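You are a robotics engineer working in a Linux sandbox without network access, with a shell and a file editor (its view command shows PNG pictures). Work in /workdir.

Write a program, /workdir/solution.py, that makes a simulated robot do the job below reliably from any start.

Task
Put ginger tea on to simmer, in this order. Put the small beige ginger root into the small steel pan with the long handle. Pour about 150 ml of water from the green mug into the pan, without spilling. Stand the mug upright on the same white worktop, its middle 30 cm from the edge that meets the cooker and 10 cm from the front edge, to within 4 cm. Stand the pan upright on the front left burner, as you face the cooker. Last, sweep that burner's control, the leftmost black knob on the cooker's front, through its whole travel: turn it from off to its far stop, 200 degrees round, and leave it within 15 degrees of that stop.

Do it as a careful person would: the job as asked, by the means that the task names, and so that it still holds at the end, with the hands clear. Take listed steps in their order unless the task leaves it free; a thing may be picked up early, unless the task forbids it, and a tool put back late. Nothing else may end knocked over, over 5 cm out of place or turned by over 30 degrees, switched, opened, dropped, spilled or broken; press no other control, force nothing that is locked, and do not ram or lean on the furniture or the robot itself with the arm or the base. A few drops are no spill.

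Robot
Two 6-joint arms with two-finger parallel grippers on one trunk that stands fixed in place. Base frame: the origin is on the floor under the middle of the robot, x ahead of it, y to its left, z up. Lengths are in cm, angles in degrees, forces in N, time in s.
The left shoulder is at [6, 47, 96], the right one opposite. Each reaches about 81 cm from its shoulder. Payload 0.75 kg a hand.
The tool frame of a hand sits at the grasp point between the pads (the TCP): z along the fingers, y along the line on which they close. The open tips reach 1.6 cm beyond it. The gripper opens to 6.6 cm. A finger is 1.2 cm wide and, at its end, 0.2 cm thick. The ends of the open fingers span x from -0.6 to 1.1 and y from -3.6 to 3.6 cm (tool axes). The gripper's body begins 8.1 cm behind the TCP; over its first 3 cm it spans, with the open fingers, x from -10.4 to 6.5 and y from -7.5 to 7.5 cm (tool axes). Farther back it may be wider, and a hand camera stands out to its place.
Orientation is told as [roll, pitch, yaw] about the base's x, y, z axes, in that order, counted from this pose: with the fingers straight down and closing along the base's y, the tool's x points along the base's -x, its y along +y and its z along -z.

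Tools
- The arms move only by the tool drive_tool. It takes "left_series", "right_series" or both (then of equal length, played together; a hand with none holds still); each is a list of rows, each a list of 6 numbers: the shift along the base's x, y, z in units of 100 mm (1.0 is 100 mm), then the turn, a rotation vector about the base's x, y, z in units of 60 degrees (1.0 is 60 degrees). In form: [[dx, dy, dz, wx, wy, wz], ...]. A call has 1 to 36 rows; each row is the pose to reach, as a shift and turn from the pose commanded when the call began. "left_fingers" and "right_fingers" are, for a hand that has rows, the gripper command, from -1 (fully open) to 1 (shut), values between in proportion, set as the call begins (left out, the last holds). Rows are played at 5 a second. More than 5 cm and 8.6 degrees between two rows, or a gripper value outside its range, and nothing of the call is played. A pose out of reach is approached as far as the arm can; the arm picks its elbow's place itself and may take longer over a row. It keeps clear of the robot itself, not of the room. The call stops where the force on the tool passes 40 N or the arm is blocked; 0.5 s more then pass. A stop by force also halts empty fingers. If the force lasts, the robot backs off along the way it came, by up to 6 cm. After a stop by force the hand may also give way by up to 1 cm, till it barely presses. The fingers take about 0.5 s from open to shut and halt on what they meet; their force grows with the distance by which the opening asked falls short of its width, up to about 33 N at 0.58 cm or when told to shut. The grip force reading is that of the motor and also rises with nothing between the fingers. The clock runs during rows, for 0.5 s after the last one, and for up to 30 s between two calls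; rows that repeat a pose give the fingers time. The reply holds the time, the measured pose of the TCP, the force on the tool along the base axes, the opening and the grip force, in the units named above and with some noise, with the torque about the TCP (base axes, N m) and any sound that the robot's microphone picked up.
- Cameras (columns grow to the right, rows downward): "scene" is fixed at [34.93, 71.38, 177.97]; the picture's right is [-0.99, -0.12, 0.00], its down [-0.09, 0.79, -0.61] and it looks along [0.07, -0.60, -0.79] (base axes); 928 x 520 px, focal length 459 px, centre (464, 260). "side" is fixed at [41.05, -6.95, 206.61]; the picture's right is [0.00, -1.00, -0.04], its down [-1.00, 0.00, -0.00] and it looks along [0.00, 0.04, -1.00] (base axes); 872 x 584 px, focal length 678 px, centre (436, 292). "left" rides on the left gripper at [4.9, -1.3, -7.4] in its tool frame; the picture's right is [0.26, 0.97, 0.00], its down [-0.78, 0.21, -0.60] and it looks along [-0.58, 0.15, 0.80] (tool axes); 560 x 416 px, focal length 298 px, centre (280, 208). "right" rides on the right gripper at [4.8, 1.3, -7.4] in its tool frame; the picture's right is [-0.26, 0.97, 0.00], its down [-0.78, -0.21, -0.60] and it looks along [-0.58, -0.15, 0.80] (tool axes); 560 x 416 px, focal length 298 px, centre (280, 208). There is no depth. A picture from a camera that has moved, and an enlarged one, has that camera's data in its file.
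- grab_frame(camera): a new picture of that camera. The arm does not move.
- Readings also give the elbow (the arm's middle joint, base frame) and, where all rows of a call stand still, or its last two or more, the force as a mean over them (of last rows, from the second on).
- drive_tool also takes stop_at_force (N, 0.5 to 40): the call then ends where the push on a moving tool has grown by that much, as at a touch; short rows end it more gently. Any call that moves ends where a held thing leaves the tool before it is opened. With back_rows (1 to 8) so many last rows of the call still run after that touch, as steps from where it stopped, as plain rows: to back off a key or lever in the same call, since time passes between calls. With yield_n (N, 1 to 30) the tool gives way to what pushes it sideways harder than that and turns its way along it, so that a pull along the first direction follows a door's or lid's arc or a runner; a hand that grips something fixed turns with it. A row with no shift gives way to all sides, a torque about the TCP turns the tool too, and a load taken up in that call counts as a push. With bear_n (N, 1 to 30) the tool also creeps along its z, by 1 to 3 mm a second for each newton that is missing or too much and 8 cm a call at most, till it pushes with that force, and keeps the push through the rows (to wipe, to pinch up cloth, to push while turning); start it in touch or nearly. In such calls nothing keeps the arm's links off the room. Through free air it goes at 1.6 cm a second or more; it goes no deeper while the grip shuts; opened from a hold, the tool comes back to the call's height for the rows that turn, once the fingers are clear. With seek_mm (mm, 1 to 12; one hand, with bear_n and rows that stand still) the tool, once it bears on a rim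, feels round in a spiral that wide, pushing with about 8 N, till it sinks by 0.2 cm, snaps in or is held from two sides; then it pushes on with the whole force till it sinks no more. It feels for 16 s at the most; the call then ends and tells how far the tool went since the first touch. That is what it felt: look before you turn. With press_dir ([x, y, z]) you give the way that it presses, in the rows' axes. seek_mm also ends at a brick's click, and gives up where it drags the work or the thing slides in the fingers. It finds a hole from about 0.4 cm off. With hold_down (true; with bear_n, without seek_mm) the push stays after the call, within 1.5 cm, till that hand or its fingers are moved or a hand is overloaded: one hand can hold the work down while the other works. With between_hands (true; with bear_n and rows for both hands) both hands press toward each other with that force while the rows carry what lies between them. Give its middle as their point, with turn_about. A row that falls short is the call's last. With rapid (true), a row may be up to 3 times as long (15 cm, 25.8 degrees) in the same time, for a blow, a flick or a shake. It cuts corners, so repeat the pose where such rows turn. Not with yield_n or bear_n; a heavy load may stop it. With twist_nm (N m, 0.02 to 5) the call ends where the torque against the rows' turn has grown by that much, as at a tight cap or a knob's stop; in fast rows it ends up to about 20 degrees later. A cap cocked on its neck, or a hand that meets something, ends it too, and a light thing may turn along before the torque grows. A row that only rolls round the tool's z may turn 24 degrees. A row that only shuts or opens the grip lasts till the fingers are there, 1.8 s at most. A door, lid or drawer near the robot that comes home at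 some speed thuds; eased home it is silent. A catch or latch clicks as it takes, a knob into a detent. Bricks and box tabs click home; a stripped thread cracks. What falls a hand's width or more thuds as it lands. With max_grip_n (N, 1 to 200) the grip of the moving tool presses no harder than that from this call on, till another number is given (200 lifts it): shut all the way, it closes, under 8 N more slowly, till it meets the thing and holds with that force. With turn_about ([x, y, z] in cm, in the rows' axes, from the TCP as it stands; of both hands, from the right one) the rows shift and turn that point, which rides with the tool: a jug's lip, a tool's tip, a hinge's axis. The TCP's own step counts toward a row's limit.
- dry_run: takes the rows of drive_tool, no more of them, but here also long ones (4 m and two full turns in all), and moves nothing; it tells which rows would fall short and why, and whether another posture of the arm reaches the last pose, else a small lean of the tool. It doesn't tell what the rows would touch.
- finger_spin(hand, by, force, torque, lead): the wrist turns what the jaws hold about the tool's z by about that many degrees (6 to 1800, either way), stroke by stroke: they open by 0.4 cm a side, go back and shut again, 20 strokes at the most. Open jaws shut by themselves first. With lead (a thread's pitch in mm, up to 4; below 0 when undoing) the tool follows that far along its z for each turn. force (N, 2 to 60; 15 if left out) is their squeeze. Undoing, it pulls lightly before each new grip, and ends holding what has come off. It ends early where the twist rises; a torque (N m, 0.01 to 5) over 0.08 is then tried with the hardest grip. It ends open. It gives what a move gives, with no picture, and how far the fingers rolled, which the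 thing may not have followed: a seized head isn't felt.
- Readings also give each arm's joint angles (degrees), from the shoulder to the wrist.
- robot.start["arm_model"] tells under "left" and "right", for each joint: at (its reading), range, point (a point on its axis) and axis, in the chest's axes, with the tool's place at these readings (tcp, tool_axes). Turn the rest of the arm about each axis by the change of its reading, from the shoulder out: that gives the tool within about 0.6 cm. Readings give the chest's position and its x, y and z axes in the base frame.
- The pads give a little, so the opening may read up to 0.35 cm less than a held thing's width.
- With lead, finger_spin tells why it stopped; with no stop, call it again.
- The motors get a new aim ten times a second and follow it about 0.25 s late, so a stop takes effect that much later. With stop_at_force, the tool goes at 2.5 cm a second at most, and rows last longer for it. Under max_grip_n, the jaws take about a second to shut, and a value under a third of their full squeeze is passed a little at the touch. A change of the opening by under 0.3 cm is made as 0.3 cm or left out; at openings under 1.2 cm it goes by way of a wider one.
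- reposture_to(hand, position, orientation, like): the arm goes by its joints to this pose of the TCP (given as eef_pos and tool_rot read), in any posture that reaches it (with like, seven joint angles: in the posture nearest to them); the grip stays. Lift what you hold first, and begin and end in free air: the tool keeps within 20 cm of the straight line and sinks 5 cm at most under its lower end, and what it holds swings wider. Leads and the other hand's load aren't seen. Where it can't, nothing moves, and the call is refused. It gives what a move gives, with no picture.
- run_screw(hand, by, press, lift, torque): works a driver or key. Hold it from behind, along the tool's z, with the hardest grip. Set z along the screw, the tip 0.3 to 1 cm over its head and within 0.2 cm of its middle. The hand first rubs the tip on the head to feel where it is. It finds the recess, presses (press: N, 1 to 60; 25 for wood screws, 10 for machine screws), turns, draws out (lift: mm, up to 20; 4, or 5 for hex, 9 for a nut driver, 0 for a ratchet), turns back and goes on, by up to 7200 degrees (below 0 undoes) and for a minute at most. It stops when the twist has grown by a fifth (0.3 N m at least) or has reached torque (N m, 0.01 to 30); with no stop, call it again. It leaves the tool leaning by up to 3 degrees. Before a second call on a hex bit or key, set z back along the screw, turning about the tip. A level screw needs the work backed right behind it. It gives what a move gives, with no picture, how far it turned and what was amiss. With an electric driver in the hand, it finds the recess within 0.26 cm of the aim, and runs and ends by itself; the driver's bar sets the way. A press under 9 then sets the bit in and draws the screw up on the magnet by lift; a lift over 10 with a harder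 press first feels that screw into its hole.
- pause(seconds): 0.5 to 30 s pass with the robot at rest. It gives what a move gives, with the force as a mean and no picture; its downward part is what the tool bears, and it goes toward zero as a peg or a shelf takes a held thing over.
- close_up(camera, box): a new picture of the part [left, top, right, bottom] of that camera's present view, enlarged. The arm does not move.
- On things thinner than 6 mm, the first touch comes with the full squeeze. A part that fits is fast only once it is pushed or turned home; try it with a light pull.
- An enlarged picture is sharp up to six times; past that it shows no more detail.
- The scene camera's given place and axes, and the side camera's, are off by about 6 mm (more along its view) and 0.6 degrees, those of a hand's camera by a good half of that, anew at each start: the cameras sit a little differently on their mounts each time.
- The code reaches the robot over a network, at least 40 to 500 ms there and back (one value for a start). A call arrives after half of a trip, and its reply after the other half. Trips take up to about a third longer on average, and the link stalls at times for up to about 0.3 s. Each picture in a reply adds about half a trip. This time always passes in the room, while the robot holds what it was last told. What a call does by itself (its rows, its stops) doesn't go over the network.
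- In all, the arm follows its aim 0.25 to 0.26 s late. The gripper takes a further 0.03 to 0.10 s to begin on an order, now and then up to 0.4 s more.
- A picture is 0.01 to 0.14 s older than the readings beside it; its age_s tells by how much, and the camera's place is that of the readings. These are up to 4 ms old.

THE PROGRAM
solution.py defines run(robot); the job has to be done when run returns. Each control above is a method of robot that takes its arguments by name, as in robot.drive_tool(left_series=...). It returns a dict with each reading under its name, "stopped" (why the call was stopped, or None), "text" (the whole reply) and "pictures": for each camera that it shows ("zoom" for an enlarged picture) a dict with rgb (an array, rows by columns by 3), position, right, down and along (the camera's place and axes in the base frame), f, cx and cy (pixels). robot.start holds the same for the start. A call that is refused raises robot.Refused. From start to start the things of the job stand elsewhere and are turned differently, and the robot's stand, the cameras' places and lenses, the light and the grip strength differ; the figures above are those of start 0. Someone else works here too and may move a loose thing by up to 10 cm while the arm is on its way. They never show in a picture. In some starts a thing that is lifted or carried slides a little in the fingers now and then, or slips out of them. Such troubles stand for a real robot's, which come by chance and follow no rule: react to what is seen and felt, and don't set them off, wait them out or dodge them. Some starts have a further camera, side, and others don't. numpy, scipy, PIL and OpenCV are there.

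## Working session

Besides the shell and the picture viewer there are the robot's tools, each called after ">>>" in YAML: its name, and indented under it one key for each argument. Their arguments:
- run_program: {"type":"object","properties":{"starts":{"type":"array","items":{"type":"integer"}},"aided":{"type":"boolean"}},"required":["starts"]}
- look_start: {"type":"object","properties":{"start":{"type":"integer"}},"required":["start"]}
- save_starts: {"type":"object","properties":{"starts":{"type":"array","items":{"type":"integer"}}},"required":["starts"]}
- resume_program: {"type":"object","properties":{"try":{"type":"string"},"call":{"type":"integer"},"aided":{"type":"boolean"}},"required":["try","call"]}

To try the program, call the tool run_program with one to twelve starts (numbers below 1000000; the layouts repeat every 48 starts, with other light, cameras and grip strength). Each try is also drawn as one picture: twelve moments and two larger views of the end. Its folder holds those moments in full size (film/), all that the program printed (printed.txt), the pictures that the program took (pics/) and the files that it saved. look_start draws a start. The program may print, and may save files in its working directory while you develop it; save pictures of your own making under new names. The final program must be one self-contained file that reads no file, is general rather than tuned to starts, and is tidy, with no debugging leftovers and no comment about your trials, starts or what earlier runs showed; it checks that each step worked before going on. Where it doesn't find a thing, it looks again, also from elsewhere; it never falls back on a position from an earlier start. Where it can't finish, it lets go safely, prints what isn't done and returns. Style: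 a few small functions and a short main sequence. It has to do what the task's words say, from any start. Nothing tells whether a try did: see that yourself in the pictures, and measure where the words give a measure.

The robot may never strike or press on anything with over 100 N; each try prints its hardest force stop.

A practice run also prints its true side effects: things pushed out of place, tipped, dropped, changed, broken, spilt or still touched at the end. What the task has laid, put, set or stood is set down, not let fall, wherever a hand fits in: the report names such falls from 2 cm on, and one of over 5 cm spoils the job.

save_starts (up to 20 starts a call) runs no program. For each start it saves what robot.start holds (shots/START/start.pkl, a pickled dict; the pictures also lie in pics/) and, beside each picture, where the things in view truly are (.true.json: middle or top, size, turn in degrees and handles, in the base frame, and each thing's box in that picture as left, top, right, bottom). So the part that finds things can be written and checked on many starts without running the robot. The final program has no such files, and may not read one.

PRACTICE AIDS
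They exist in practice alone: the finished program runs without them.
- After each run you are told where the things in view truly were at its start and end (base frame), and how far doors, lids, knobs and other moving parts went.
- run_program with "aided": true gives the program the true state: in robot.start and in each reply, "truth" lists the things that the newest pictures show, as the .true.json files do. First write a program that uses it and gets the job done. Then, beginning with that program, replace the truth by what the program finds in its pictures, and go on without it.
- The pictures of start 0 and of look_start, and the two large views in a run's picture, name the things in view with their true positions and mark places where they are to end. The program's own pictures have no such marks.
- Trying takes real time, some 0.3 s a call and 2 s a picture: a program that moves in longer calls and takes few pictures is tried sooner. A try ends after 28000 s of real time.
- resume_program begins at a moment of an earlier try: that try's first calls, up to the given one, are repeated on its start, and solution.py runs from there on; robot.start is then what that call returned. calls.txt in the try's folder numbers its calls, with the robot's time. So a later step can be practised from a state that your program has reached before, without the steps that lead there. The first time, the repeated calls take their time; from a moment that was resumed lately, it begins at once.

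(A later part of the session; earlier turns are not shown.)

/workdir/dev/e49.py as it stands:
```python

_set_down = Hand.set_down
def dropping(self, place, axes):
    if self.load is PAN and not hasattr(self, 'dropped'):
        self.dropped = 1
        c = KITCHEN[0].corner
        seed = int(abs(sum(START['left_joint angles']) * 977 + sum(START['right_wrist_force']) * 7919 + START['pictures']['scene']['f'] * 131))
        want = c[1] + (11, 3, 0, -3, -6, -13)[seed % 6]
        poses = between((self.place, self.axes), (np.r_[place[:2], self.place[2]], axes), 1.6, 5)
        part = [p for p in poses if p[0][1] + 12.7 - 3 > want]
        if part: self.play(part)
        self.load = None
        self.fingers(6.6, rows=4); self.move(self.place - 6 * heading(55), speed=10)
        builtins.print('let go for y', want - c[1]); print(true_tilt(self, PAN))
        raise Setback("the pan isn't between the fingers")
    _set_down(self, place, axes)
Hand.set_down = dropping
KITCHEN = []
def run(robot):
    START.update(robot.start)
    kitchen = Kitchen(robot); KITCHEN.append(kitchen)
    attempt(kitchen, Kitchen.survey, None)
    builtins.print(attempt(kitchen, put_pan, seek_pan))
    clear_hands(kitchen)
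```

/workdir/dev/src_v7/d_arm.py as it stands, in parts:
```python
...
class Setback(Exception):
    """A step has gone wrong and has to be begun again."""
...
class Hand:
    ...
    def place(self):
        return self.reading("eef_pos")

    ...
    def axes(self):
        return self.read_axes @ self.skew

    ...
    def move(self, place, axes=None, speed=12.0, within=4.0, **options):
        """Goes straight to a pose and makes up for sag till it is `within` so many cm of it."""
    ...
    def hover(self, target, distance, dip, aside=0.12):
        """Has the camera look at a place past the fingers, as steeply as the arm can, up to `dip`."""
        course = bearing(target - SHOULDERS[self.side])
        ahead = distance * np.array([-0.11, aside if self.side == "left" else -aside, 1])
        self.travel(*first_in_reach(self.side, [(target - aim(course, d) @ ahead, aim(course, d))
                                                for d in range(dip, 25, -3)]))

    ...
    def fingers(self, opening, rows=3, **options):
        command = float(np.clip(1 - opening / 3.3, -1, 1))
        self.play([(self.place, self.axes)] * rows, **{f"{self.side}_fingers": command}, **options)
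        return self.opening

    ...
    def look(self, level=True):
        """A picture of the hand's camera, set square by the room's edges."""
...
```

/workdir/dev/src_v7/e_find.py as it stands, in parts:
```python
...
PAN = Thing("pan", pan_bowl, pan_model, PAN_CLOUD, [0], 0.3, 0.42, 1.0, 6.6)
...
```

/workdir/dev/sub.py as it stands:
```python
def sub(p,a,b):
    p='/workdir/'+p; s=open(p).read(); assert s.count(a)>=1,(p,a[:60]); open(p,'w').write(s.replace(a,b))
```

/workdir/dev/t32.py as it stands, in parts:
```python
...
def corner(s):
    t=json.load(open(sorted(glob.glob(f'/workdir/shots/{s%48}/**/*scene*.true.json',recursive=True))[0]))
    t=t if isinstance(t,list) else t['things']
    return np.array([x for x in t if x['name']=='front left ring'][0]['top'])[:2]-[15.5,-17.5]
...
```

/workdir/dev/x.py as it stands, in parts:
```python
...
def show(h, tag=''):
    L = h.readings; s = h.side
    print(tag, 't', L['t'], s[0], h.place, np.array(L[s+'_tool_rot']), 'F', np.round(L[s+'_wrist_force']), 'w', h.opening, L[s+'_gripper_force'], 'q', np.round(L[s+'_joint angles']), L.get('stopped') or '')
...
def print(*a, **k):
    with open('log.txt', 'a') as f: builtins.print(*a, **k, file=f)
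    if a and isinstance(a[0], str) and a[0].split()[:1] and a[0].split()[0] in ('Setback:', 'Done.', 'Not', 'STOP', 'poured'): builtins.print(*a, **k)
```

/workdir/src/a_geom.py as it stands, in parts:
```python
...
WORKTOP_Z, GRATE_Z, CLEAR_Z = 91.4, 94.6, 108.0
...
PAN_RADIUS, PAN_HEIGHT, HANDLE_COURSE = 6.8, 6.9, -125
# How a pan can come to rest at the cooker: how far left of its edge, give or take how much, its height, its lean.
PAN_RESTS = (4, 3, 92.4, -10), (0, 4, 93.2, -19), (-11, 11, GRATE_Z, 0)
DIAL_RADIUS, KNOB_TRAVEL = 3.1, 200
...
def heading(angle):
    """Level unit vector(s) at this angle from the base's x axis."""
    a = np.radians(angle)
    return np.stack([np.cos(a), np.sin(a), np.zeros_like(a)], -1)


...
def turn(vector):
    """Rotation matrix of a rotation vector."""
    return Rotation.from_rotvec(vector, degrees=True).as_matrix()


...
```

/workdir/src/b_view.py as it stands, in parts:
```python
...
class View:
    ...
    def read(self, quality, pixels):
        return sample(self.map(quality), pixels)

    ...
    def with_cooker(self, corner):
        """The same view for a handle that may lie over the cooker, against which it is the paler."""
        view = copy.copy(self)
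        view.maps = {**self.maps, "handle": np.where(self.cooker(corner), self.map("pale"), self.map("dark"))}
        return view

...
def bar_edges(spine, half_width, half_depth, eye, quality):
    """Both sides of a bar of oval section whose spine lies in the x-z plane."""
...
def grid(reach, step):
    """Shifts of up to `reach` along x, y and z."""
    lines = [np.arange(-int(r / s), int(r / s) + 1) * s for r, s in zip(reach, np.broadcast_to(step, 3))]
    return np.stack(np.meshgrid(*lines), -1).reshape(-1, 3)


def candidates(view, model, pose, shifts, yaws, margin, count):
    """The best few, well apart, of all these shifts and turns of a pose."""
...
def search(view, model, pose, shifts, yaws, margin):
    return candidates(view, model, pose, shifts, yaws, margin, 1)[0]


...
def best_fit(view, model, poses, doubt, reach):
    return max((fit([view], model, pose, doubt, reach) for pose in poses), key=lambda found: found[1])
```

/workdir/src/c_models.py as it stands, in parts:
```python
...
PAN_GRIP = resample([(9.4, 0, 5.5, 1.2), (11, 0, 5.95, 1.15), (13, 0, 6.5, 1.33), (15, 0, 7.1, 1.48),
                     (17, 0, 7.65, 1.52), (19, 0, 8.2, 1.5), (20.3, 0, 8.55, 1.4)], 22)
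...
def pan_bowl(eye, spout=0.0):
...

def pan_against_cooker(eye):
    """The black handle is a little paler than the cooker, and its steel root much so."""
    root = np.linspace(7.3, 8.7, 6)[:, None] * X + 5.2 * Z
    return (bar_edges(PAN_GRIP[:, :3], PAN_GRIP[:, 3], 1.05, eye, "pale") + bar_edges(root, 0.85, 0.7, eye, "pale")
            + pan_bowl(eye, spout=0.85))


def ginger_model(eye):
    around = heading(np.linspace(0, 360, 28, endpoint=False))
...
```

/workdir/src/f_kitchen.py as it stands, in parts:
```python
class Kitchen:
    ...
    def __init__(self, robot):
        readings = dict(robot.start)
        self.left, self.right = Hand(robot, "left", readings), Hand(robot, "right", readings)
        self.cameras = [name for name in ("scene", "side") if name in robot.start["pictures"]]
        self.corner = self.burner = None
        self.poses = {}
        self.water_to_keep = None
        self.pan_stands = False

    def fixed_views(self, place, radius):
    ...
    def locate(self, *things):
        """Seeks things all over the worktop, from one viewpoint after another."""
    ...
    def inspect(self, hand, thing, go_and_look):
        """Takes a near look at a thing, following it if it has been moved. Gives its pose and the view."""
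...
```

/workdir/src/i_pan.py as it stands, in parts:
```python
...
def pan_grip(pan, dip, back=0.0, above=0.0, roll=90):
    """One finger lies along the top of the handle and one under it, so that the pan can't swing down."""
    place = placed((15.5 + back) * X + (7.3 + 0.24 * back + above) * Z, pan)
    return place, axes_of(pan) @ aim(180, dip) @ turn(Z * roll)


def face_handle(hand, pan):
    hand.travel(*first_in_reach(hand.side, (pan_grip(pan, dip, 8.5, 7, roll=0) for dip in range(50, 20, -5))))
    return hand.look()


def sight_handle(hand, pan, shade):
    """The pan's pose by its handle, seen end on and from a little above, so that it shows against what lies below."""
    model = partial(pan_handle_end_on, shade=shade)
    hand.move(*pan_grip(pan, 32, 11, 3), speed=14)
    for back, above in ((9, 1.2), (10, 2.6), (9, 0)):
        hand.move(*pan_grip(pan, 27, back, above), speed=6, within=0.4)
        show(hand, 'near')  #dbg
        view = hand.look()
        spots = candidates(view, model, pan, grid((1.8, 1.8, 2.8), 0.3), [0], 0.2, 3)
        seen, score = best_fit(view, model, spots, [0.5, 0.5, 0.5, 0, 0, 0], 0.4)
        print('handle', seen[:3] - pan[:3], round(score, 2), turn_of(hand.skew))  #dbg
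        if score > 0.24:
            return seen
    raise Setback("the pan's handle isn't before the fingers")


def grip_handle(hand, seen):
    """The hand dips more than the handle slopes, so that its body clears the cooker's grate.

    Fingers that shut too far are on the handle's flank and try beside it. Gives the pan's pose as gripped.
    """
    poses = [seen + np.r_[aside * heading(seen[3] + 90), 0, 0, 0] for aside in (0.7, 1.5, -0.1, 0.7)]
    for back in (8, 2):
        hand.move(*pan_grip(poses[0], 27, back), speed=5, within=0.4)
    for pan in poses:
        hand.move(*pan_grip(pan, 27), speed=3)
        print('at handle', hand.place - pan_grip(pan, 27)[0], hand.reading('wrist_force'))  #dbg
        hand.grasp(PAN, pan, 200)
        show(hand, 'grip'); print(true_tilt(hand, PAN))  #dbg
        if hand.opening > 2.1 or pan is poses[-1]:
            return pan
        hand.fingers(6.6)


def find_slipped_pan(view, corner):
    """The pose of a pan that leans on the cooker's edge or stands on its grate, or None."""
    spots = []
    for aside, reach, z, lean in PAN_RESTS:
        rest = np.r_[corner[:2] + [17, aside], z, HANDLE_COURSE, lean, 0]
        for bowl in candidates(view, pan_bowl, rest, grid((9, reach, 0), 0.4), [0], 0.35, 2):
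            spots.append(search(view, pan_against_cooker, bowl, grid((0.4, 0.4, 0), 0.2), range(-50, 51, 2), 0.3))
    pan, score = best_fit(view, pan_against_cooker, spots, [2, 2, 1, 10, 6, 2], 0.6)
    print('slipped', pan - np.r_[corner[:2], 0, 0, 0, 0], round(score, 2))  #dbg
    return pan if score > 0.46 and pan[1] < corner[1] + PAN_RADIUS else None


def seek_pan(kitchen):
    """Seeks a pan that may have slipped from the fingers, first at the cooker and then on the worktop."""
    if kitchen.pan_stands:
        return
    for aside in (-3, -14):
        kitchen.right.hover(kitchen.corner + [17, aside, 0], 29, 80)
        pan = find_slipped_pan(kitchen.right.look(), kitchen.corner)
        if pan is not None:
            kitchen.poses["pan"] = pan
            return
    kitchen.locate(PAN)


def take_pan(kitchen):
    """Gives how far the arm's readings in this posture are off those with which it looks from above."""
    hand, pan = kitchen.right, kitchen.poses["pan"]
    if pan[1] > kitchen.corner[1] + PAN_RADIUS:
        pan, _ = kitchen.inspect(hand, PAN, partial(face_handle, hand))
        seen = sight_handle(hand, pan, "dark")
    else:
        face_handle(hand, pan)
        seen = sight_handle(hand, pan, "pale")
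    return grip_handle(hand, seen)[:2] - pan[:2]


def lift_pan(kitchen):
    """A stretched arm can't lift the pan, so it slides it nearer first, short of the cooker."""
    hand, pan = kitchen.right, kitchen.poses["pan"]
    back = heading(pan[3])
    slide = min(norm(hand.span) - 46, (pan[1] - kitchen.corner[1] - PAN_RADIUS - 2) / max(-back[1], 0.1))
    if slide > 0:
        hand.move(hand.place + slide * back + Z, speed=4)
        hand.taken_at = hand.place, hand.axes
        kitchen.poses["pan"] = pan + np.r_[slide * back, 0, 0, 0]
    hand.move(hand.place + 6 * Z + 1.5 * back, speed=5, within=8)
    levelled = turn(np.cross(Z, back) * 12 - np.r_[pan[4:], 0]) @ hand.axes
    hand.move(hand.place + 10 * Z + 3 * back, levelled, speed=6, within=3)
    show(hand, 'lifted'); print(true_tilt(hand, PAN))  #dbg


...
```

```bash
cd /workdir/dev && cat > ed.py <<'EOF'
from sub import sub
sub('src/c_models.py','''

def pan_against_cooker(eye):
    """The black handle is a little paler than the cooker, and its steel root much so."""
    root = np.linspace(7.3, 8.7, 6)[:, None] * X + 5.2 * Z
    return (bar_edges(PAN_GRIP[:, :3], PAN_GRIP[:, 3], 1.05, eye, "pale") + bar_edges(root, 0.85, 0.7, eye, "pale")
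            + pan_bowl(eye, spout=0.85))
''','')
sub('src/a_geom.py','PAN_RESTS = (4, 3, 92.4, -10)','PAN_RESTS = (11, 5, WORKTOP_Z, 0), (4, 3, 92.4, -10)')
sub('src/f_kitchen.py','        self.pan_stands = False\n','        self.pan_stands = self.pan_at_cooker = False\n')
s=open('/workdir/src/i_pan.py').read()
a=s.index('def sight_handle'); b=s.index('def grip_handle')
s=s[:a]+'''def handle_views(hand, pan):
    """Pictures of the handle end on and from a little above, so that it shows against what lies below."""
    hand.move(*pan_grip(pan, 32, 11, 3), speed=14)
    for back, above in ((9, 1.2), (10, 2.6), (9, 0)):
        hand.move(*pan_grip(pan, 27, back, above), speed=6, within=0.4)
        show(hand, 'near')  #dbg
        yield hand.look()


def sight_handle(views, pan, reach):
    """The pan's pose by its handle, within reach (x, y, z) of this one."""
    for view in views:
        spots = candidates(view, pan_handle_end_on, pan, grid(reach, 0.3), [0], 0.2, 3)
        seen, score = best_fit(view, pan_handle_end_on, spots, [0.5, 0.5, 0.5, 0, 0, 0], 0.4)
        print('handle', turn(-Z * pan[3]) @ (seen[:3] - pan[:3]), round(score, 2))  #dbg
        if score > 0.24:
            return seen
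    raise Setback("the pan's handle isn't before the fingers")


'''+s[b:]
a=s.index('def find_slipped_pan'); b=s.index('def lift_pan')
s=s[:a]+'''def find_slipped_pan(view, corner):
    """The pose of a pan that stands beside the cooker, leans on its edge or stands on its grate, or None."""
    view, spots = view.with_cooker(corner), []
    for aside, reach, z, lean in PAN_RESTS:
        rest = np.r_[corner[:2] + [17, aside], z, HANDLE_COURSE, lean, 0]
        for bowl in candidates(view, pan_bowl, rest, grid((10, reach, 0), 0.4), [0], 0.35, 2):
            spots.append(search(view, pan_model, bowl, grid((0.4, 0.4, 0), 0.2), range(-50, 51, 2), 0.3))
    pan, score = best_fit(view, pan_model, spots, [2, 2, 1, 10, 6, 2], 0.6)
    print('slipped', pan - np.r_[corner[:2], 0, 0, 0, 0], round(score, 2))  #dbg
    return pan if score > 0.45 else None


def seek_pan(kitchen):
    """Seeks a pan that may have slipped from the fingers, first at the cooker and then all over the worktop."""
    if kitchen.pan_stands:
        return
    for spot in ((17, 3, 0), (17, -12, 0), (11, 8, 0), (11, -4, 0)):
        kitchen.right.hover(kitchen.corner + spot, 29, 80)
        pan = find_slipped_pan(kitchen.right.look(), kitchen.corner)
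        kitchen.pan_at_cooker = pan is not None
        if kitchen.pan_at_cooker:
            kitchen.poses["pan"] = pan
            return
    kitchen.locate(PAN)


def take_pan(kitchen):
    """Gives how far the arm's readings in this posture are off those with which it looks from above."""
    hand, pan = kitchen.right, kitchen.poses["pan"]
    if kitchen.pan_at_cooker:
        face_handle(hand, pan)
        views = (view.with_cooker(kitchen.corner) for view in handle_views(hand, pan))
        seen = sight_handle(views, pan, (1, 1, 1.6))
    else:
        pan, _ = kitchen.inspect(hand, PAN, partial(face_handle, hand))
        seen = sight_handle(handle_views(hand, pan), pan, (1.8, 1.8, 2.8))
    return grip_handle(hand, seen)[:2] - pan[:2]


'''+s[b:]
open('/workdir/src/i_pan.py','w').write(s)
EOF
python3 ed.py && sed -n 40,70p ../src/c_models.py && sed -n '/^def best_fit/,$p' ../src/b_view.py && cat x.py | head -80; cat /workdir/runs/103_start38424/printed.txt | head; tail -12 /workdir/runs/103_start38424/calls.txt
```

```text
def mug_ear(eye):
    return [e._replace(seen=~before_cylinder(e.points, eye, MUG_RADIUS + 0.2, MUG_HEIGHT))
            for e in bar_edges(MUG_EAR, 0.75, 0.45, eye, "green")]


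def mug_model(eye):
    return mug_body(eye) + mug_ear(eye)


def pan_handle(eye):
    edges = bar_edges(PAN_GRIP[:, :3], PAN_GRIP[:, 3], 1.05, eye, "handle")
    arc = np.radians(np.linspace(20, 160, 6))
    root = np.column_stack([9.1 - 0.25 * np.sin(arc), 1.1 * np.cos(arc), 5.4 + 0.9 * np.sin(arc)])
    return edges + [curve_edge(root, X, eye, "dark")]


def pan_handle_end_on(eye):
    return [hull_edge(PAN_GRIP_SKIN, eye, "handle")]


def pan_bowl(eye, spout=0.0):
    angles = np.linspace(-180, 180, 48, endpoint=False)
    spout = spout * np.exp(-((angles + 90) / 17) ** 2)
    rim = (PAN_RADIUS + spout)[:, None] * heading(angles) + PAN_HEIGHT * Z
    far = heading(bearing(eye) + 180 + np.linspace(-70, 70, 16))
    floor = 6.1 * far + 0.5 * Z
    at_rim = floor + (eye - floor) * (PAN_HEIGHT - 0.5) / max(eye[2] - 0.5, 0.1)
    return [curve_edge(rim, -heading(angles), eye, "~dark"),
            curve_edge(floor, Z, eye, "~dark", norm(at_rim[:, :2]) < 6)]
def best_fit(view, model, poses, doubt, reach):
    return max((fit([view], model, pose, doubt, reach) for pose in poses), key=lambda found: found[1])



# ---- development aids
import pickle
from PIL import Image
np.set_printoptions(precision=2, suppress=True, linewidth=200)
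def hands(robot):
    readings = dict(robot.start)
    return Hand(robot, "left", readings), Hand(robot, "right", readings)
def show(h, tag=''):
    L = h.readings; s = h.side
    print(tag, 't', L['t'], s[0], h.place, np.array(L[s+'_tool_rot']), 'F', np.round(L[s+'_wrist_force']), 'w', h.opening, L[s+'_gripper_force'], 'q', np.round(L[s+'_joint angles']), L.get('stopped') or '')
def keep(h, pic, name):
    pickle.dump({'pic': pic, 'state': {k: v for k, v in h.readings.items() if k not in ('pictures', 'arm_model')}, 'skew': h.skew}, open(name+'.pkl', 'wb'))
    Image.fromarray(np.asarray(pic['rgb'])).save(name+'.png')
def snap(h, name, level=True):
    v = h.look(level); keep(h, h.readings['pictures'][h.side], name); return v
def zoom(h, cam, P, r, name=None):
    v = View(START['pictures'][cam]); u, w = v.project(np.asarray(P, float)); s = r*v.scale(np.asarray(P, float))
    box = [max(0, u-s), max(0, w-s), min(v.size[0], u+s), min(v.size[1], w+s)]
    p = h.call('close_up', camera=cam, box=[int(round(b)) for b in box])['pictures']['zoom']
    if name: keep(h, p, name)
    return View(p)
def truth(h, name):
    for t in h.readings.get('truth') or []:
        if t['name'] == name: return t
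def brief(t): return t and {k: v for k, v in t.items() if k not in ('name', 'size', 'box', 'moves', 'axis', 'shut_open')}
def true_corner(h): k = truth(h, 'front left ring')['top']; return np.array([k[0]-15.5, k[1]+17.5, 91.4])
def true_mug(h):
    t = truth(h, 'mug'); return np.r_[np.array(t['centre'][:2])-1.9*heading(t['yaw'])[:2], t['foot_top_z'][0], t['yaw'], 0, 0]
def true_pan(h):
    t = truth(h, 'milk pan'); return np.r_[np.array(t['handles'][0][:2])-16.0*heading(t['yaw'])[:2], t['foot_top_z'][0], t['yaw'], 0, 0]
START = {}
_call = Hand.call
COUNT = [0]
def _logged(self, control, **arguments):
    reply = _call(self, control, **arguments); COUNT[0] += 1
    for cam, pic in reply.get('pictures', {}).items():
        state = {k: v for k, v in self.readings.items() if k not in ('pictures', 'arm_model', 'text')}
        pickle.dump({'pic': pic, 'state': state, 'skew': self.skew, 'cam': cam}, open(f'p{COUNT[0]:03d}.pkl', 'wb'))
    return reply
Hand.call = _logged
def true_knob(h):
    t = truth(h, 'front left knob'); return t and ('true', t['now'])
def true_tilt(h, thing):
    if 'truth' not in h.readings: return ''
    zoom(h, 'scene', h.place+4*h.axes[:, 2], 17); t = truth(h, {'pan': 'milk pan', 'ginger': 'ginger root'}.get(thing.name, thing.name))
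    return t and ('true', t['tilt'], t['foot_top_z'][0])
def true_edge(h, course):
    t = truth(h, 'mug'); p = truth(h, 'milk pan')
    if not (t and p): return None
    a = turn(-heading(course)*t['tilt']) @ turn(Z*(course+180))
    return turn(-Z*course) @ (np.array(t['centre'])-a@[1.9, MUG_RADIUS, 4.75]-true_pan(h)[:3])

def true_error(h, mug, pan):
    t = truth(h, 'mug'); p = truth(h, 'milk pan')
    if not (t and p): return None
    c = bearing(pan[:3]-SHOULDERS['left'])-12; a = axes_of(mug)
    low = mug[:3]+MUG_RADIUS*a@unit(-a[2]*[1, 1, 0])
    return 'err', (turn(-Z*c) @ (mug[:3]+a@[1.9, 0, 4.75]-pan[:3]-np.array(t['centre'])+true_pan(h)[:3])).round(1), 'edge', (turn(-Z*c) @ (low-pan[:3])).round(1)
import builtins
def print(*a, **k):
    with open('log.txt', 'a') as f: builtins.print(*a, **k, file=f)
    if a and isinstance(a[0], str) and a[0].split()[:1] and a[0].split()[0] in ('Setback:', 'Done.', 'Not', 'STOP', 'poured'): builtins.print(*a, **k)
Setback: the pan isn't between the fingers
Setback: the pan wasn't found
Setback: the pan wasn't found
Setback: the pan wasn't found
Setback: the pan wasn't found
Setback: the pan wasn't found
Not done: the pan onto the burner; the knob to its far stop
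197 276.2 s close_up
198 280.0 s reposture_to
199 280.9 s drive_tool
200 281.0 s grab_frame
201 283.8 s reposture_to
202 284.8 s drive_tool
203 284.9 s grab_frame
204 288.0 s reposture_to
205 288.9 s drive_tool
206 289.0 s grab_frame
207 292.0 s reposture_to
208 293.0 s drive_tool
```

```bash
cd /workdir/dev && cat > ed.py <<'EOF'
from sub import sub
sub('src/i_pan.py','sight_handle(views, pan, (1, 1, 1.6))','sight_handle(views, pan, (1.25, 1.25, 1.6))')
sub('dev/e49.py','''        self.load = None
        self.fingers(6.6, rows=4); self.move(self.place - 6 * heading(55), speed=10)
''','''        self.move(np.r_[self.place[:2], place[2] + (2.0 if want - c[1] < 9 else -0.5)], speed=5, stop_at_force=35)
        self.load = None
        self.fingers(6.6, rows=4); self.move(self.place - 9 * self.axes[:, 2], speed=8)
''')
sub('dev/e49.py','(11, 3, 0, -3, -6, -13)[seed % 6]','(11, 3, 0, 2, -4, -13)[seed % 6]')
EOF
python3 ed.py && cd .. && dev/mk.sh src/z_main.py dev/e49.py
```

```text
built
```

>>> run_program:
  starts: [0,2,3,6,12,22,24,44]
  aided: true

```text
start 0: the program ran to its end; ended at 193 s after 108 calls; force stops 0; side effects: none; picture: runs/112_start0/film.png
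truly, at the start (base frame, cm): ginger root middle [43.6, 0.8, 92.4], turned -80.0 degrees; milk pan middle [61.9, 1.9, 96.3], turned -125.0 degrees; mug middle [48.4, 12.9, 96.1], turned 150.0 degrees; left worktop top [54.0, 23.0, 91.4], turned -90.0 degrees; front left ring top [56.5, -26.5, 94.6], turned -90.0 degrees; front left knob middle [36.8, -22.9, 85.3], turned to 0.0 degrees (shut 0.0, open 200.0); back right knob middle [36.8, -60.0, 85.3], turned to 0.0 degrees (shut 0.0, open 200.0); back left knob middle [36.8, -34.0, 85.3], turned to 0.0 degrees (shut 0.0, open 200.0); front right knob middle [36.8, -71.1, 85.3], turned to 0.0 degrees (shut 0.0, open 200.0); burner cap middle [56.5, -67.5, 92.7], turned -90.0 degrees; burner cap middle [56.5, -26.5, 92.7], turned -90.0 degrees
truly, at the end (base frame, cm): ginger root middle [43.6, 0.8, 92.4], turned -80.0 degrees; milk pan middle [51.5, -30.8, 99.5], turned -130.0 degrees; mug middle [48.4, 12.9, 96.1], turned 150.0 degrees; left worktop top [54.0, 23.0, 91.4], turned -90.0 degrees; front left ring top [56.4, -26.9, 94.6], turned -90.0 degrees; front left knob middle [36.8, -22.9, 85.3], turned to 0.0 degrees (shut 0.0, open 200.0); back right knob middle [36.8, -60.0, 85.3], turned to 0.0 degrees (shut 0.0, open 200.0); back left knob middle [36.8, -34.0, 85.3], turned to 0.0 degrees (shut 0.0, open 200.0); front right knob middle [36.8, -71.1, 85.3], turned to 0.0 degrees (shut 0.0, open 200.0); burner cap middle [56.5, -67.5, 92.7], turned -90.0 degrees; burner cap middle [56.5, -26.5, 92.7], turned -90.0 degrees
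truly, parts that move: front left knob turns from 0 (shut) to 200 (open) degrees: 0 at the start, 0 to 0 on the way, 0 at the end; back right knob turns from 0 (shut) to 200 (open) degrees: 0 at the start, 0 to 0 on the way, 0 at the end; back left knob turns from 0 (shut) to 200 (open) degrees: 0 at the start, 0 to 0 on the way, 0 at the end; front right knob turns from 0 (shut) to 200 (open) degrees: 0 at the start, 0 to 0 on the way, 0 at the end; utensil drawer slides from 0 (shut) to 400 (open) mm: 0 at the start, 0 to 0 on the way, 0 at the end
let go for y 2.0
Setback: the pan isn't between the fingers
True

start 2: the program ran to its end; ended at 112 s after 75 calls; force stops 0; side effects: none; picture: runs/112_start2/film.png
truly, at the start (base frame, cm): ginger root middle [38.5, -6.6, 92.4], turned 97.0 degrees; milk pan middle [56.9, -3.2, 96.3], turned -125.0 degrees; mug middle [43.5, 7.9, 96.1], turned 150.0 degrees; left worktop top [49.0, 18.0, 91.4], turned -90.0 degrees; front left ring top [51.5, -31.5, 94.6], turned -90.0 degrees; front left knob middle [31.8, -27.9, 85.3], turned to 0.0 degrees (shut 0.0, open 200.0); burner cap middle [51.5, -31.5, 92.7], turned -90.0 degrees; back left knob middle [31.8, -39.0, 85.3], turned to 0.0 degrees (shut 0.0, open 200.0)
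truly, at the end (base frame, cm): ginger root middle [38.5, -6.6, 92.4], turned 97.0 degrees; milk pan middle [45.9, -37.1, 99.5], turned -121.0 degrees; mug middle [43.5, 7.9, 96.1], turned 150.0 degrees; left worktop top [49.0, 18.0, 91.4], turned -90.0 degrees; front left ring top [51.5, -31.5, 94.6], turned -90.0 degrees; front left knob middle [31.8, -27.9, 85.3], turned to 0.0 degrees (shut 0.0, open 200.0); back left knob middle [31.8, -39.0, 85.3], turned to 0.0 degrees (shut 0.0, open 200.0); back right knob middle [31.8, -65.0, 85.3], turned to 0.0 degrees (shut 0.0, open 200.0); burner cap middle [51.5, -31.5, 92.7], turned -90.0 degrees; burner cap middle [51.5, -72.5, 92.7], turned -90.0 degrees; front right knob middle [31.8, -76.1, 85.3], turned to 0.0 degrees (shut 0.0, open 200.0); left hob grate middle [63.1, -34.4, 92.7], turned -90.0 degrees
truly, parts that move: front left knob turns from 0 (shut) to 200 (open) degrees: 0 at the start, 0 to 0 on the way, 0 at the end; back left knob turns from 0 (shut) to 200 (open) degrees: 0 at the start, 0 to 0 on the way, 0 at the end; back right knob turns from 0 (shut) to 200 (open) degrees: 0 at the start, 0 to 0 on the way, 0 at the end; front right knob turns from 0 (shut) to 200 (open) degrees: 0 at the start, 0 to 0 on the way, 0 at the end; utensil drawer slides from 0 (shut) to 400 (open) mm: 0 at the start, 0 to 0 on the way, 0 at the end
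let go for y 11.0
Setback: the pan isn't between the fingers
True

start 3: the program ran to its end; ended at 109 s after 72 calls; force stops 0; side effects: none; picture: runs/112_start3/film.png
truly, at the start (base frame, cm): ginger root middle [39.0, 11.7, 92.4], turned -78.0 degrees; milk pan middle [56.9, 16.9, 96.3], turned -125.0 degrees; mug middle [43.4, 27.9, 96.1], turned 150.0 degrees; left worktop top [49.0, 38.0, 91.4], turned -90.0 degrees; front left ring top [51.5, -11.5, 94.6], turned -90.0 degrees; front left knob middle [31.8, -7.9, 85.3], turned to 0.0 degrees (shut 0.0, open 200.0); back right knob middle [31.8, -45.0, 85.3], turned to 0.0 degrees (shut 0.0, open 200.0); front right knob middle [31.8, -56.1, 85.3], turned to 0.0 degrees (shut 0.0, open 200.0); burner cap middle [51.5, -52.5, 92.7], turned -90.0 degrees; right hob grate middle [63.2, -49.6, 92.7], turned -90.0 degrees; back left knob middle [31.8, -19.0, 85.3], turned to 0.0 degrees (shut 0.0, open 200.0); pink gerbera middle [76.2, 13.6, 115.6], turned -90.0 degrees
truly, at the end (base frame, cm): ginger root middle [39.0, 11.7, 92.4], turned -78.0 degrees; milk pan middle [45.1, -17.8, 99.5], turned -118.0 degrees; mug middle [43.4, 27.9, 96.1], turned 150.0 degrees; left worktop top [49.0, 38.0, 91.4], turned -90.0 degrees; front left ring top [51.5, -11.6, 94.6], turned -90.0 degrees; front left knob middle [31.8, -7.9, 85.3], turned to 0.0 degrees (shut 0.0, open 200.0); back right knob middle [31.8, -45.0, 85.3], turned to 0.0 degrees (shut 0.0, open 200.0); front right knob middle [31.8, -56.1, 85.3], turned to 0.0 degrees (shut 0.0, open 200.0); burner cap middle [51.5, -52.5, 92.7], turned -90.0 degrees; right hob grate middle [63.2, -49.6, 92.7], turned -90.0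 degrees; back left knob middle [31.8, -19.0, 85.3], turned to 0.0 degrees (shut 0.0, open 200.0)
truly, parts that move: front left knob turns from 0 (shut) to 200 (open) degrees: 0 at the start, 0 to 0 on the way, 0 at the end; back right knob turns from 0 (shut) to 200 (open) degrees: 0 at the start, 0 to 0 on the way, 0 at the end; front right knob turns from 0 (shut) to 200 (open) degrees: 0 at the start, 0 to 0 on the way, 0 at the end; back left knob turns from 0 (shut) to 200 (open) degrees: 0 at the start, 0 to 0 on the way, 0 at the end; utensil drawer slides from 0 (shut) to 400 (open) mm: 0 at the start, 0 to 0 on the way, 0 at the end
let go for y 3.0
Setback: the pan isn't between the fingers
True

start 6: the program ran to its end; ended at 293 s after 187 calls; force stops 0; side effects: none; picture: runs/112_start6/film.png
truly, at the start (base frame, cm): ginger root middle [34.6, -10.2, 92.4], turned 92.0 degrees; milk pan middle [51.9, -8.2, 96.3], turned -125.0 degrees; mug middle [38.4, 2.9, 96.1], turned 150.0 degrees; left worktop top [44.0, 13.0, 91.4], turned -90.0 degrees; front left ring top [46.5, -36.5, 94.6], turned -90.0 degrees; front left knob middle [26.8, -32.9, 85.3], turned to 0.0 degrees (shut 0.0, open 200.0); burner cap middle [46.5, -36.5, 92.7], turned -90.0 degrees; pink gerbera middle [71.2, -11.4, 115.6], turned -90.0 degrees; back left knob middle [26.8, -44.0, 85.3], turned to 0.0 degrees (shut 0.0, open 200.0)
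truly, at the end (base frame, cm): ginger root middle [34.6, -10.2, 92.4], turned 92.0 degrees; milk pan middle [37.7, -35.3, 95.7], turned -121.0 degrees; mug middle [38.4, 2.9, 96.1], turned 150.0 degrees; left worktop top [44.0, 13.0, 91.4], turned -90.0 degrees; front left ring top [46.5, -36.5, 94.6], turned -90.0 degrees; front left knob middle [26.8, -32.9, 85.3], turned to 0.0 degrees (shut 0.0, open 200.0); back left knob middle [26.8, -44.0, 85.3], turned to 0.0 degrees (shut 0.0, open 200.0); burner cap middle [46.5, -36.5, 92.7], turned -90.0 degrees; left hob grate middle [58.1, -39.4, 92.7], turned -90.0 degrees; back right knob middle [26.8, -70.0, 85.3], turned to 0.0 degrees (shut 0.0, open 200.0); burner cap middle [46.5, -77.5, 92.7], turned -90.0 degrees
truly, parts that move: front left knob turns from 0 (shut) to 200 (open) degrees: 0 at the start, 0 to 0 on the way, 0 at the end; back left knob turns from 0 (shut) to 200 (open) degrees: 0 at the start, 0 to 0 on the way, 0 at the end; back right knob turns from 0 (shut) to 200 (open) degrees: 0 at the start, 0 to 0 on the way, 0 at the end; utensil drawer slides from 0 (shut) to 400 (open) mm: 0 at the start, 0 to 0 on the way, 0 at the end; front right knob turns from 0 (shut) to 200 (open) degrees: 0 at the start, 0 to 0 on the way, 0 at the end
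let go for y -13.0
Setback: the pan isn't between the fingers
Setback: the pan wasn't found
Setback: the pan wasn't found
Setback: the pan wasn't found
Setback: the pan wasn't found
Setback: the pan wasn't found
False

start 12: the program ran to its end; ended at 158 s after 104 calls; force stops 0; side effects: none; picture: runs/112_start12/film.png
truly, at the start (base frame, cm): ginger root middle [33.8, 6.8, 92.4], turned 82.0 degrees; milk pan middle [51.9, 11.9, 96.3], turned -125.0 degrees; mug middle [38.4, 22.9, 96.1], turned 150.0 degrees; left worktop top [44.0, 33.0, 91.4], turned -90.0 degrees; front left ring top [46.5, -16.5, 94.6], turned -90.0 degrees; front left knob middle [26.8, -12.9, 85.3], turned to 0.0 degrees (shut 0.0, open 200.0); burner cap middle [46.5, -57.5, 92.7], turned -90.0 degrees; back right knob middle [26.8, -50.0, 85.3], turned to 0.0 degrees (shut 0.0, open 200.0); front right knob middle [26.8, -61.1, 85.3], turned to 0.0 degrees (shut 0.0, open 200.0); right hob grate middle [58.2, -54.6, 92.7], turned -90.0 degrees; back left knob middle [26.8, -24.0, 85.3], turned to 0.0 degrees (shut 0.0, open 200.0); burner cap middle [46.5, -16.5, 92.7], turned -90.0 degrees; left hob grate middle [58.2, -19.4, 92.7], turned -90.0 degrees; pink gerbera middle [71.2, 8.6, 115.6], turned -90.0 degrees; apple middle [65.5, 25.2, 97.5], turned -104.0 degrees
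truly, at the end (base frame, cm): ginger root middle [33.8, 6.8, 92.4], turned 82.0 degrees; milk pan middle [42.3, -21.5, 99.5], turned -125.0 degrees; mug middle [38.4, 22.9, 96.1], turned 150.0 degrees; left worktop top [44.0, 33.0, 91.4], turned -90.0 degrees; front left ring top [46.5, -16.5, 94.6], turned -90.0 degrees; front left knob middle [26.8, -12.9, 85.3], turned to 0.0 degrees (shut 0.0, open 200.0); back right knob middle [26.8, -50.0, 85.3], turned to 0.0 degrees (shut 0.0, open 200.0); burner cap middle [46.5, -57.5, 92.7], turned -90.0 degrees; front right knob middle [26.8, -61.1, 85.3], turned to 0.0 degrees (shut 0.0, open 200.0); right hob grate middle [58.2, -54.6, 92.7], turned -90.0 degrees; back left knob middle [26.8, -24.0, 85.3], turned to 0.0 degrees (shut 0.0, open 200.0); orange middle [64.9, 39.8, 98.0], turned -54.0 degrees; burner cap middle [46.5, -16.5, 92.7], turned -90.0 degrees
truly, parts that move: front left knob turns from 0 (shut) to 200 (open) degrees: 0 at the start, 0 to 0 on the way, 0 at the end; back right knob turns from 0 (shut) to 200 (open) degrees: 0 at the start, 0 to 0 on the way, 0 at the end; front right knob turns from 0 (shut) to 200 (open) degrees: 0 at the start, 0 to 0 on the way, 0 at the end; back left knob turns from 0 (shut) to 200 (open) degrees: 0 at the start, 0 to 0 on the way, 0 at the end; utensil drawer slides from 0 (shut) to 400 (open) mm: 0 at the start, 0 to 0 on the way, 0 at the end
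let go for y 0.0
Setback: the pan isn't between the fingers
True

start 22: the program ran to its end; ended at 114 s after 72 calls; force stops 0; side effects: none; picture: runs/112_start22/film.png
truly, at the start (base frame, cm): ginger root middle [43.7, 1.2, 92.4], turned -77.0 degrees; milk pan middle [61.9, 1.9, 96.3], turned -125.0 degrees; mug middle [48.4, 12.9, 96.1], turned 150.0 degrees; left worktop top [54.0, 23.0, 91.4], turned -90.0 degrees; front left ring top [56.5, -26.5, 94.6], turned -90.0 degrees; front left knob middle [36.8, -22.9, 85.3], turned to 0.0 degrees (shut 0.0, open 200.0); back right knob middle [36.8, -60.0, 85.3], turned to 0.0 degrees (shut 0.0, open 200.0); back left knob middle [36.8, -34.0, 85.3], turned to 0.0 degrees (shut 0.0, open 200.0); front right knob middle [36.8, -71.1, 85.3], turned to 0.0 degrees (shut 0.0, open 200.0); burner cap middle [56.5, -67.5, 92.7], turned -90.0 degrees; burner cap middle [56.5, -26.5, 92.7], turned -90.0 degrees
truly, at the end (base frame, cm): ginger root middle [43.7, 1.2, 92.4], turned -77.0 degrees; milk pan middle [50.7, -32.2, 99.5], turned -122.0 degrees; mug middle [48.4, 12.9, 96.1], turned 150.0 degrees; left worktop top [54.0, 23.0, 91.4], turned -90.0 degrees; front left ring top [56.5, -26.5, 94.6], turned -90.0 degrees; front left knob middle [36.8, -22.9, 85.3], turned to 0.0 degrees (shut 0.0, open 200.0); back right knob middle [36.8, -60.0, 85.3], turned to 0.0 degrees (shut 0.0, open 200.0); back left knob middle [36.8, -34.0, 85.3], turned to 0.0 degrees (shut 0.0, open 200.0); front right knob middle [36.8, -71.1, 85.3], turned to 0.0 degrees (shut 0.0, open 200.0); burner cap middle [56.5, -67.5, 92.7], turned -90.0 degrees; burner cap middle [56.5, -26.5,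 92.7], turned -90.0 degrees
truly, parts that move: front left knob turns from 0 (shut) to 200 (open) degrees: 0 at the start, 0 to 0 on the way, 0 at the end; back right knob turns from 0 (shut) to 200 (open) degrees: 0 at the start, 0 to 0 on the way, 0 at the end; back left knob turns from 0 (shut) to 200 (open) degrees: 0 at the start, 0 to 0 on the way, 0 at the end; front right knob turns from 0 (shut) to 200 (open) degrees: 0 at the start, 0 to 0 on the way, 0 at the end; utensil drawer slides from 0 (shut) to 400 (open) mm: 0 at the start, 0 to 0 on the way, 0 at the end
let go for y 11.0
Setback: the pan isn't between the fingers
True

start 24: the program ran to its end; ended at 160 s after 93 calls; force stops 0; side effects: none; picture: runs/112_start24/film.png
truly, at the start (base frame, cm): ginger root middle [33.2, -3.3, 92.4], turned -86.0 degrees; milk pan middle [51.9, 1.9, 96.3], turned -125.0 degrees; mug middle [38.4, 12.9, 96.1], turned 150.0 degrees; left worktop top [44.0, 23.0, 91.4], turned -90.0 degrees; front left ring top [46.5, -26.5, 94.6], turned -90.0 degrees; front left knob middle [26.8, -22.9, 85.3], turned to 0.0 degrees (shut 0.0, open 200.0); back left knob middle [26.8, -34.0, 85.3], turned to 0.0 degrees (shut 0.0, open 200.0); back right knob middle [26.8, -60.0, 85.3], turned to 0.0 degrees (shut 0.0, open 200.0); burner cap middle [46.5, -26.5, 92.7], turned -90.0 degrees; burner cap middle [46.5, -67.5, 92.7], turned -90.0 degrees; left hob grate middle [58.2, -29.4, 92.7], turned -90.0 degrees; right hob grate middle [58.2, -64.6, 92.7], turned -90.0 degrees; front right knob middle [26.8, -71.1, 85.3], turned to 0.0 degrees (shut 0.0, open 200.0); orange middle [64.9, 29.8, 98.0], turned -54.0 degrees; orange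 middle [70.2, 35.9, 99.2], turned -110.0 degrees
truly, at the end (base frame, cm): ginger root middle [33.2, -3.3, 92.4], turned -86.0 degrees; milk pan middle [40.9, -32.5, 99.5], turned -121.0 degrees; mug middle [38.4, 12.9, 96.1], turned 150.0 degrees; left worktop top [44.0, 23.0, 91.4], turned -90.0 degrees; front left ring top [46.5, -26.5, 94.6], turned -90.0 degrees; front left knob middle [26.8, -22.9, 85.3], turned to 0.0 degrees (shut 0.0, open 200.0); back right knob middle [26.8, -60.0, 85.3], turned to 0.0 degrees (shut 0.0, open 200.0); back left knob middle [26.8, -34.0, 85.3], turned to 0.0 degrees (shut 0.0, open 200.0); burner cap middle [46.5, -67.5, 92.7], turned -90.0 degrees; burner cap middle [46.5, -26.5, 92.7], turned -90.0 degrees; front right knob middle [26.8, -71.1, 85.3], turned to 0.0 degrees (shut 0.0, open 200.0); right hob grate middle [58.2, -64.6, 92.7], turned -90.0 degrees; left hob grate middle [58.1, -29.4, 92.7], turned -90.0 degrees
truly, parts that move: front left knob turns from 0 (shut) to 200 (open) degrees: 0 at the start, 0 to 0 on the way, 0 at the end; back left knob turns from 0 (shut) to 200 (open) degrees: 0 at the start, 0 to 0 on the way, 0 at the end; back right knob turns from 0 (shut) to 200 (open) degrees: 0 at the start, 0 to 0 on the way, 0 at the end; front right knob turns from 0 (shut) to 200 (open) degrees: 0 at the start, 0 to 0 on the way, 0 at the end; utensil drawer slides from 0 (shut) to 400 (open) mm: 0 at the start, 0 to 0 on the way, 0 at the end
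let go for y -4.0
Setback: the pan isn't between the fingers
Setback: the pan isn't between the fingers
True

start 44: the program ran to its end; ended at 131 s after 81 calls; force stops 0; side effects: none; picture: runs/112_start44/film.png
truly, at the start (base frame, cm): ginger root middle [39.4, 4.0, 92.4], turned 102.0 degrees; milk pan middle [56.9, 11.9, 96.3], turned -125.0 degrees; mug middle [43.4, 22.9, 96.1], turned 150.0 degrees; left worktop top [49.0, 33.0, 91.4], turned -90.0 degrees; front left ring top [51.5, -16.5, 94.6], turned -90.0 degrees; front left knob middle [31.8, -12.9, 85.3], turned to 0.0 degrees (shut 0.0, open 200.0); back right knob middle [31.8, -50.0, 85.3], turned to 0.0 degrees (shut 0.0, open 200.0); burner cap middle [51.5, -57.5, 92.7], turned -90.0 degrees; front right knob middle [31.8, -61.1, 85.3], turned to 0.0 degrees (shut 0.0, open 200.0); back left knob middle [31.8, -24.0, 85.3], turned to 0.0 degrees (shut 0.0, open 200.0); right hob grate middle [63.2, -54.6, 92.7], turned -90.0 degrees; burner cap middle [51.5, -16.5, 92.7], turned -90.0 degrees
truly, at the end (base frame, cm): ginger root middle [39.4, 4.0, 92.4], turned 102.0 degrees; milk pan middle [45.5, -21.7, 99.5], turned -121.0 degrees; mug middle [43.4, 22.9, 96.1], turned 150.0 degrees; left worktop top [49.0, 33.0, 91.4], turned -90.0 degrees; front left ring top [51.5, -16.5, 94.6], turned -90.0 degrees; front left knob middle [31.8, -12.9, 85.3], turned to 0.0 degrees (shut 0.0, open 200.0); back right knob middle [31.8, -50.0, 85.3], turned to 0.0 degrees (shut 0.0, open 200.0); front right knob middle [31.8, -61.1, 85.3], turned to 0.0 degrees (shut 0.0, open 200.0); burner cap middle [51.5, -57.5, 92.7], turned -90.0 degrees; back left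 knob middle [31.8, -24.0, 85.3], turned to 0.0 degrees (shut 0.0, open 200.0); right hob grate middle [63.2, -54.6, 92.7], turned -90.0 degrees; burner cap middle [51.5, -16.5, 92.7], turned -90.0 degrees
truly, parts that move: front left knob turns from 0 (shut) to 200 (open) degrees: 0 at the start, 0 to 0 on the way, 0 at the end; back right knob turns from 0 (shut) to 200 (open) degrees: 0 at the start, 0 to 0 on the way, 0 at the end; front right knob turns from 0 (shut) to 200 (open) degrees: 0 at the start, 0 to 0 on the way, 0 at the end; back left knob turns from 0 (shut) to 200 (open) degrees: 0 at the start, 0 to 0 on the way, 0 at the end; utensil drawer slides from 0 (shut) to 400 (open) mm: 0 at the start, 0 to 0 on the way, 0 at the end
let go for y -4.0
Setback: the pan isn't between the fingers
True
```

```bash
cd /workdir; for s in 0 2 3 6 12 22 24 44; do echo "== $s"; grep -v -E '^(near|corner|locate|over|further|folded|burner)' runs/112_start$s/log.txt | cut -c1-150 | sed -E "s/^(grip|lifted) t .* w ([0-9.]+) .*/\1 w \2/" | tail -n +7 | head -32; done
```

```text
== 0
('true', 5, 103.7)
('true', 8, 90.8)
Setback: the pan isn't between the fingers
slipped [  17.83    3.6    93.07 -120.25   -7.34   -0.47] 0.6
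handle [-0.05  0.26  0.13] 0.31
at handle [ 0.05 -0.11 -0.1 ] [-14.5  -6.9  -2.8]
grip w 2.1
('true', 9, 90.9)
at handle [-0.32  0.01 -0.36] [-12.6  -2.5  -2.5]
grip w 2.07
('true', 9, 90.9)
at handle [ 0.32 -0.18 -1.42] [14.8  5.  -0.4]
grip w 2.22
('true', 9, 90.9)
lifted w 2.01
('true', 13, 104.6)
down ('true', 8, 93.9)
off burner [-3.21  1.59  0.94] 0.68
off burner [0.67 1.1  1.06] 0.66
== 2
('true', 5, 102.8)
('true', 8, 91.1)
Setback: the pan isn't between the fingers
slipped [  15.36    2.37   92.19 -125.94   -7.58    0.24] 0.52
handle [-0.55 -0.54 -0.2 ] 0.31
at handle [ 0.06 -0.07  0.03] [-11.1  -5.5  -1.1]
grip w 2.23
('true', 9, 90.8)
lifted w 2.06
('true', 10, 105.4)
down ('true', 5, 94.4)
off burner [-1.02  0.45  0.37] 0.68
== 3
('true', 5, 104.1)
('true', 8, 90.8)
Setback: the pan isn't between the fingers
slipped [  16.41    3.42   91.76 -128.84   -8.02   -0.05] 0.67
handle [0.97 0.4  0.44] 0.3
at handle [-0.05  0.21  0.05] [-11.4 -13.3  -3.3]
grip w 2.16
('true', 10, 90.8)
lifted w 2.05
('true', 10, 105.0)
down ('true', 1, 94.4)
off burner [-1.86  0.45 -0.19] 0.72
== 6
('true', 4, 103.4)
('true', 28, 84.5)
Setback: the pan isn't between the fingers
slipped [  21.6    -8.96   94.2  -163.     -2.28    1.08] 0.17
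slipped [  27.92    1.07   92.05 -107.61   -8.46    0.5 ] 0.3
slipped [  21.84   -9.8    94.42 -148.08    0.49    1.54] 0.26
slipped [  9.83 -11.38  93.96 -81.16   1.51   0.27] 0.24
Setback: the pan wasn't found
slipped [  21.23   -8.27   94.61 -131.41   -1.96    0.96] 0.25
slipped [ 10.13 -11.66  94.3  -98.13  -3.33  -0.12] 0.39
slipped [  18.84   -4.5    93.45 -168.33  -21.99   -0.1 ] 0.2
slipped [  11.72   -9.62   93.98 -108.07    1.18   -0.41] 0.24
Setback: the pan wasn't found
slipped [  20.81   -8.14   94.18 -128.11   -2.65   -0.12] 0.26
slipped [  28.04    1.16   92.01 -109.75  -10.78    0.51] 0.29
slipped [  18.21   -7.38   94.4  -138.31    2.34   -0.16] 0.14
slipped [ 10.8  -11.83  93.65 -87.15  -3.34  -1.25] 0.21
Setback: the pan wasn't found
slipped [  21.79   -8.31   94.13 -130.86   -3.59    0.03] 0.24
slipped [ 10.86 -11.44  93.31 -97.45   2.14  -0.49] 0.33
slipped [  27.4    -5.72   92.76 -173.99  -22.08   -0.64] 0.29
slipped [ 10.81 -11.8   93.73 -83.69  -2.43  -1.59] 0.25
Setback: the pan wasn't found
slipped [  21.39   -7.78   94.53 -126.59    1.1    -0.47] 0.2
slipped [  9.75 -11.72  94.92 -98.25  -5.04   0.3 ] 0.41
slipped [  18.53   -4.27   93.53 -169.05  -18.74    0.27] 0.21
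slipped [ 10.6  -11.85  93.63 -87.05  -2.98  -1.29] 0.25
Setback: the pan wasn't found
== 12
('true', 9, 102.5)
('true', 8, 90.8)
Setback: the pan isn't between the fingers
slipped [  20.39    4.82   92.34 -133.61   -7.07   -0.25] 0.62
handle [ 0.9  -0.57  0.49] 0.25
at handle [ 0.07 -0.01  0.03] [ -8.6 -11.4   1.8]
grip w 2.16
('true', 9, 90.8)
lifted w 1.91
('true', 8, 104.5)
down ('true', 5, 94.1)
off burner [-2.67  1.12  0.16] 0.66
off burner [0.84 0.91 0.25] 0.68
== 22
('true', 4, 104.0)
('true', 6, 91.3)
Setback: the pan isn't between the fingers
slipped [  17.9     6.21   91.59 -124.15    0.59   -0.09] 0.59
handle [ 0.64  0.66 -0.08] 0.36
at handle [ 0.06 -0.03 -0.03] [-10.9  -6.7   1.2]
grip w 2.26
('true', 1, 91.4)
lifted w 1.94
('true', 6, 102.3)
down ('true', 1, 94.5)
off burner [-1.18  0.58  0.29] 0.71
== 24
('true', 4, 103.5)
('true', 19, 90.1)
Setback: the pan isn't between the fingers
slipped [  19.46   -0.1    93.16 -123.7   -17.79   -0.84] 0.62
handle [0.87 0.93 0.32] 0.33
at handle [-0.04 -0.12  0.07] [-9.4 -7.5 -2.4]
Setback: the pan isn't between the fingers
slipped [  18.95    0.     93.28 -124.13  -18.01   -0.4 ] 0.61
handle [ 0.74 -0.7   0.63] 0.39
at handle [-0.   -0.01 -0.01] [-8.1 -8.1 -2.3]
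grip w 2.23
('true', 20, 90.1)
lifted w 2.08
('true', 3, 111.0)
down ('true', 2, 94.4)
off burner [-0.89  0.35  0.33] 0.68
== 44
('true', 5, 103.7)
('true', 19, 90.1)
Setback: the pan isn't between the fingers
slipped [  17.11    0.64   93.53 -128.86  -18.37   -0.69] 0.63
handle [ 0.86 -0.92  1.14] 0.35
at handle [ 0.01 -0.01 -0.13] [-10.5 -10.7  -1.4]
grip w 2.26
('true', 20, 90.0)
lifted w 2.11
('true', 5, 108.7)
down ('true', 1, 94.5)
off burner [-1.42  0.94  0.49] 0.69
```

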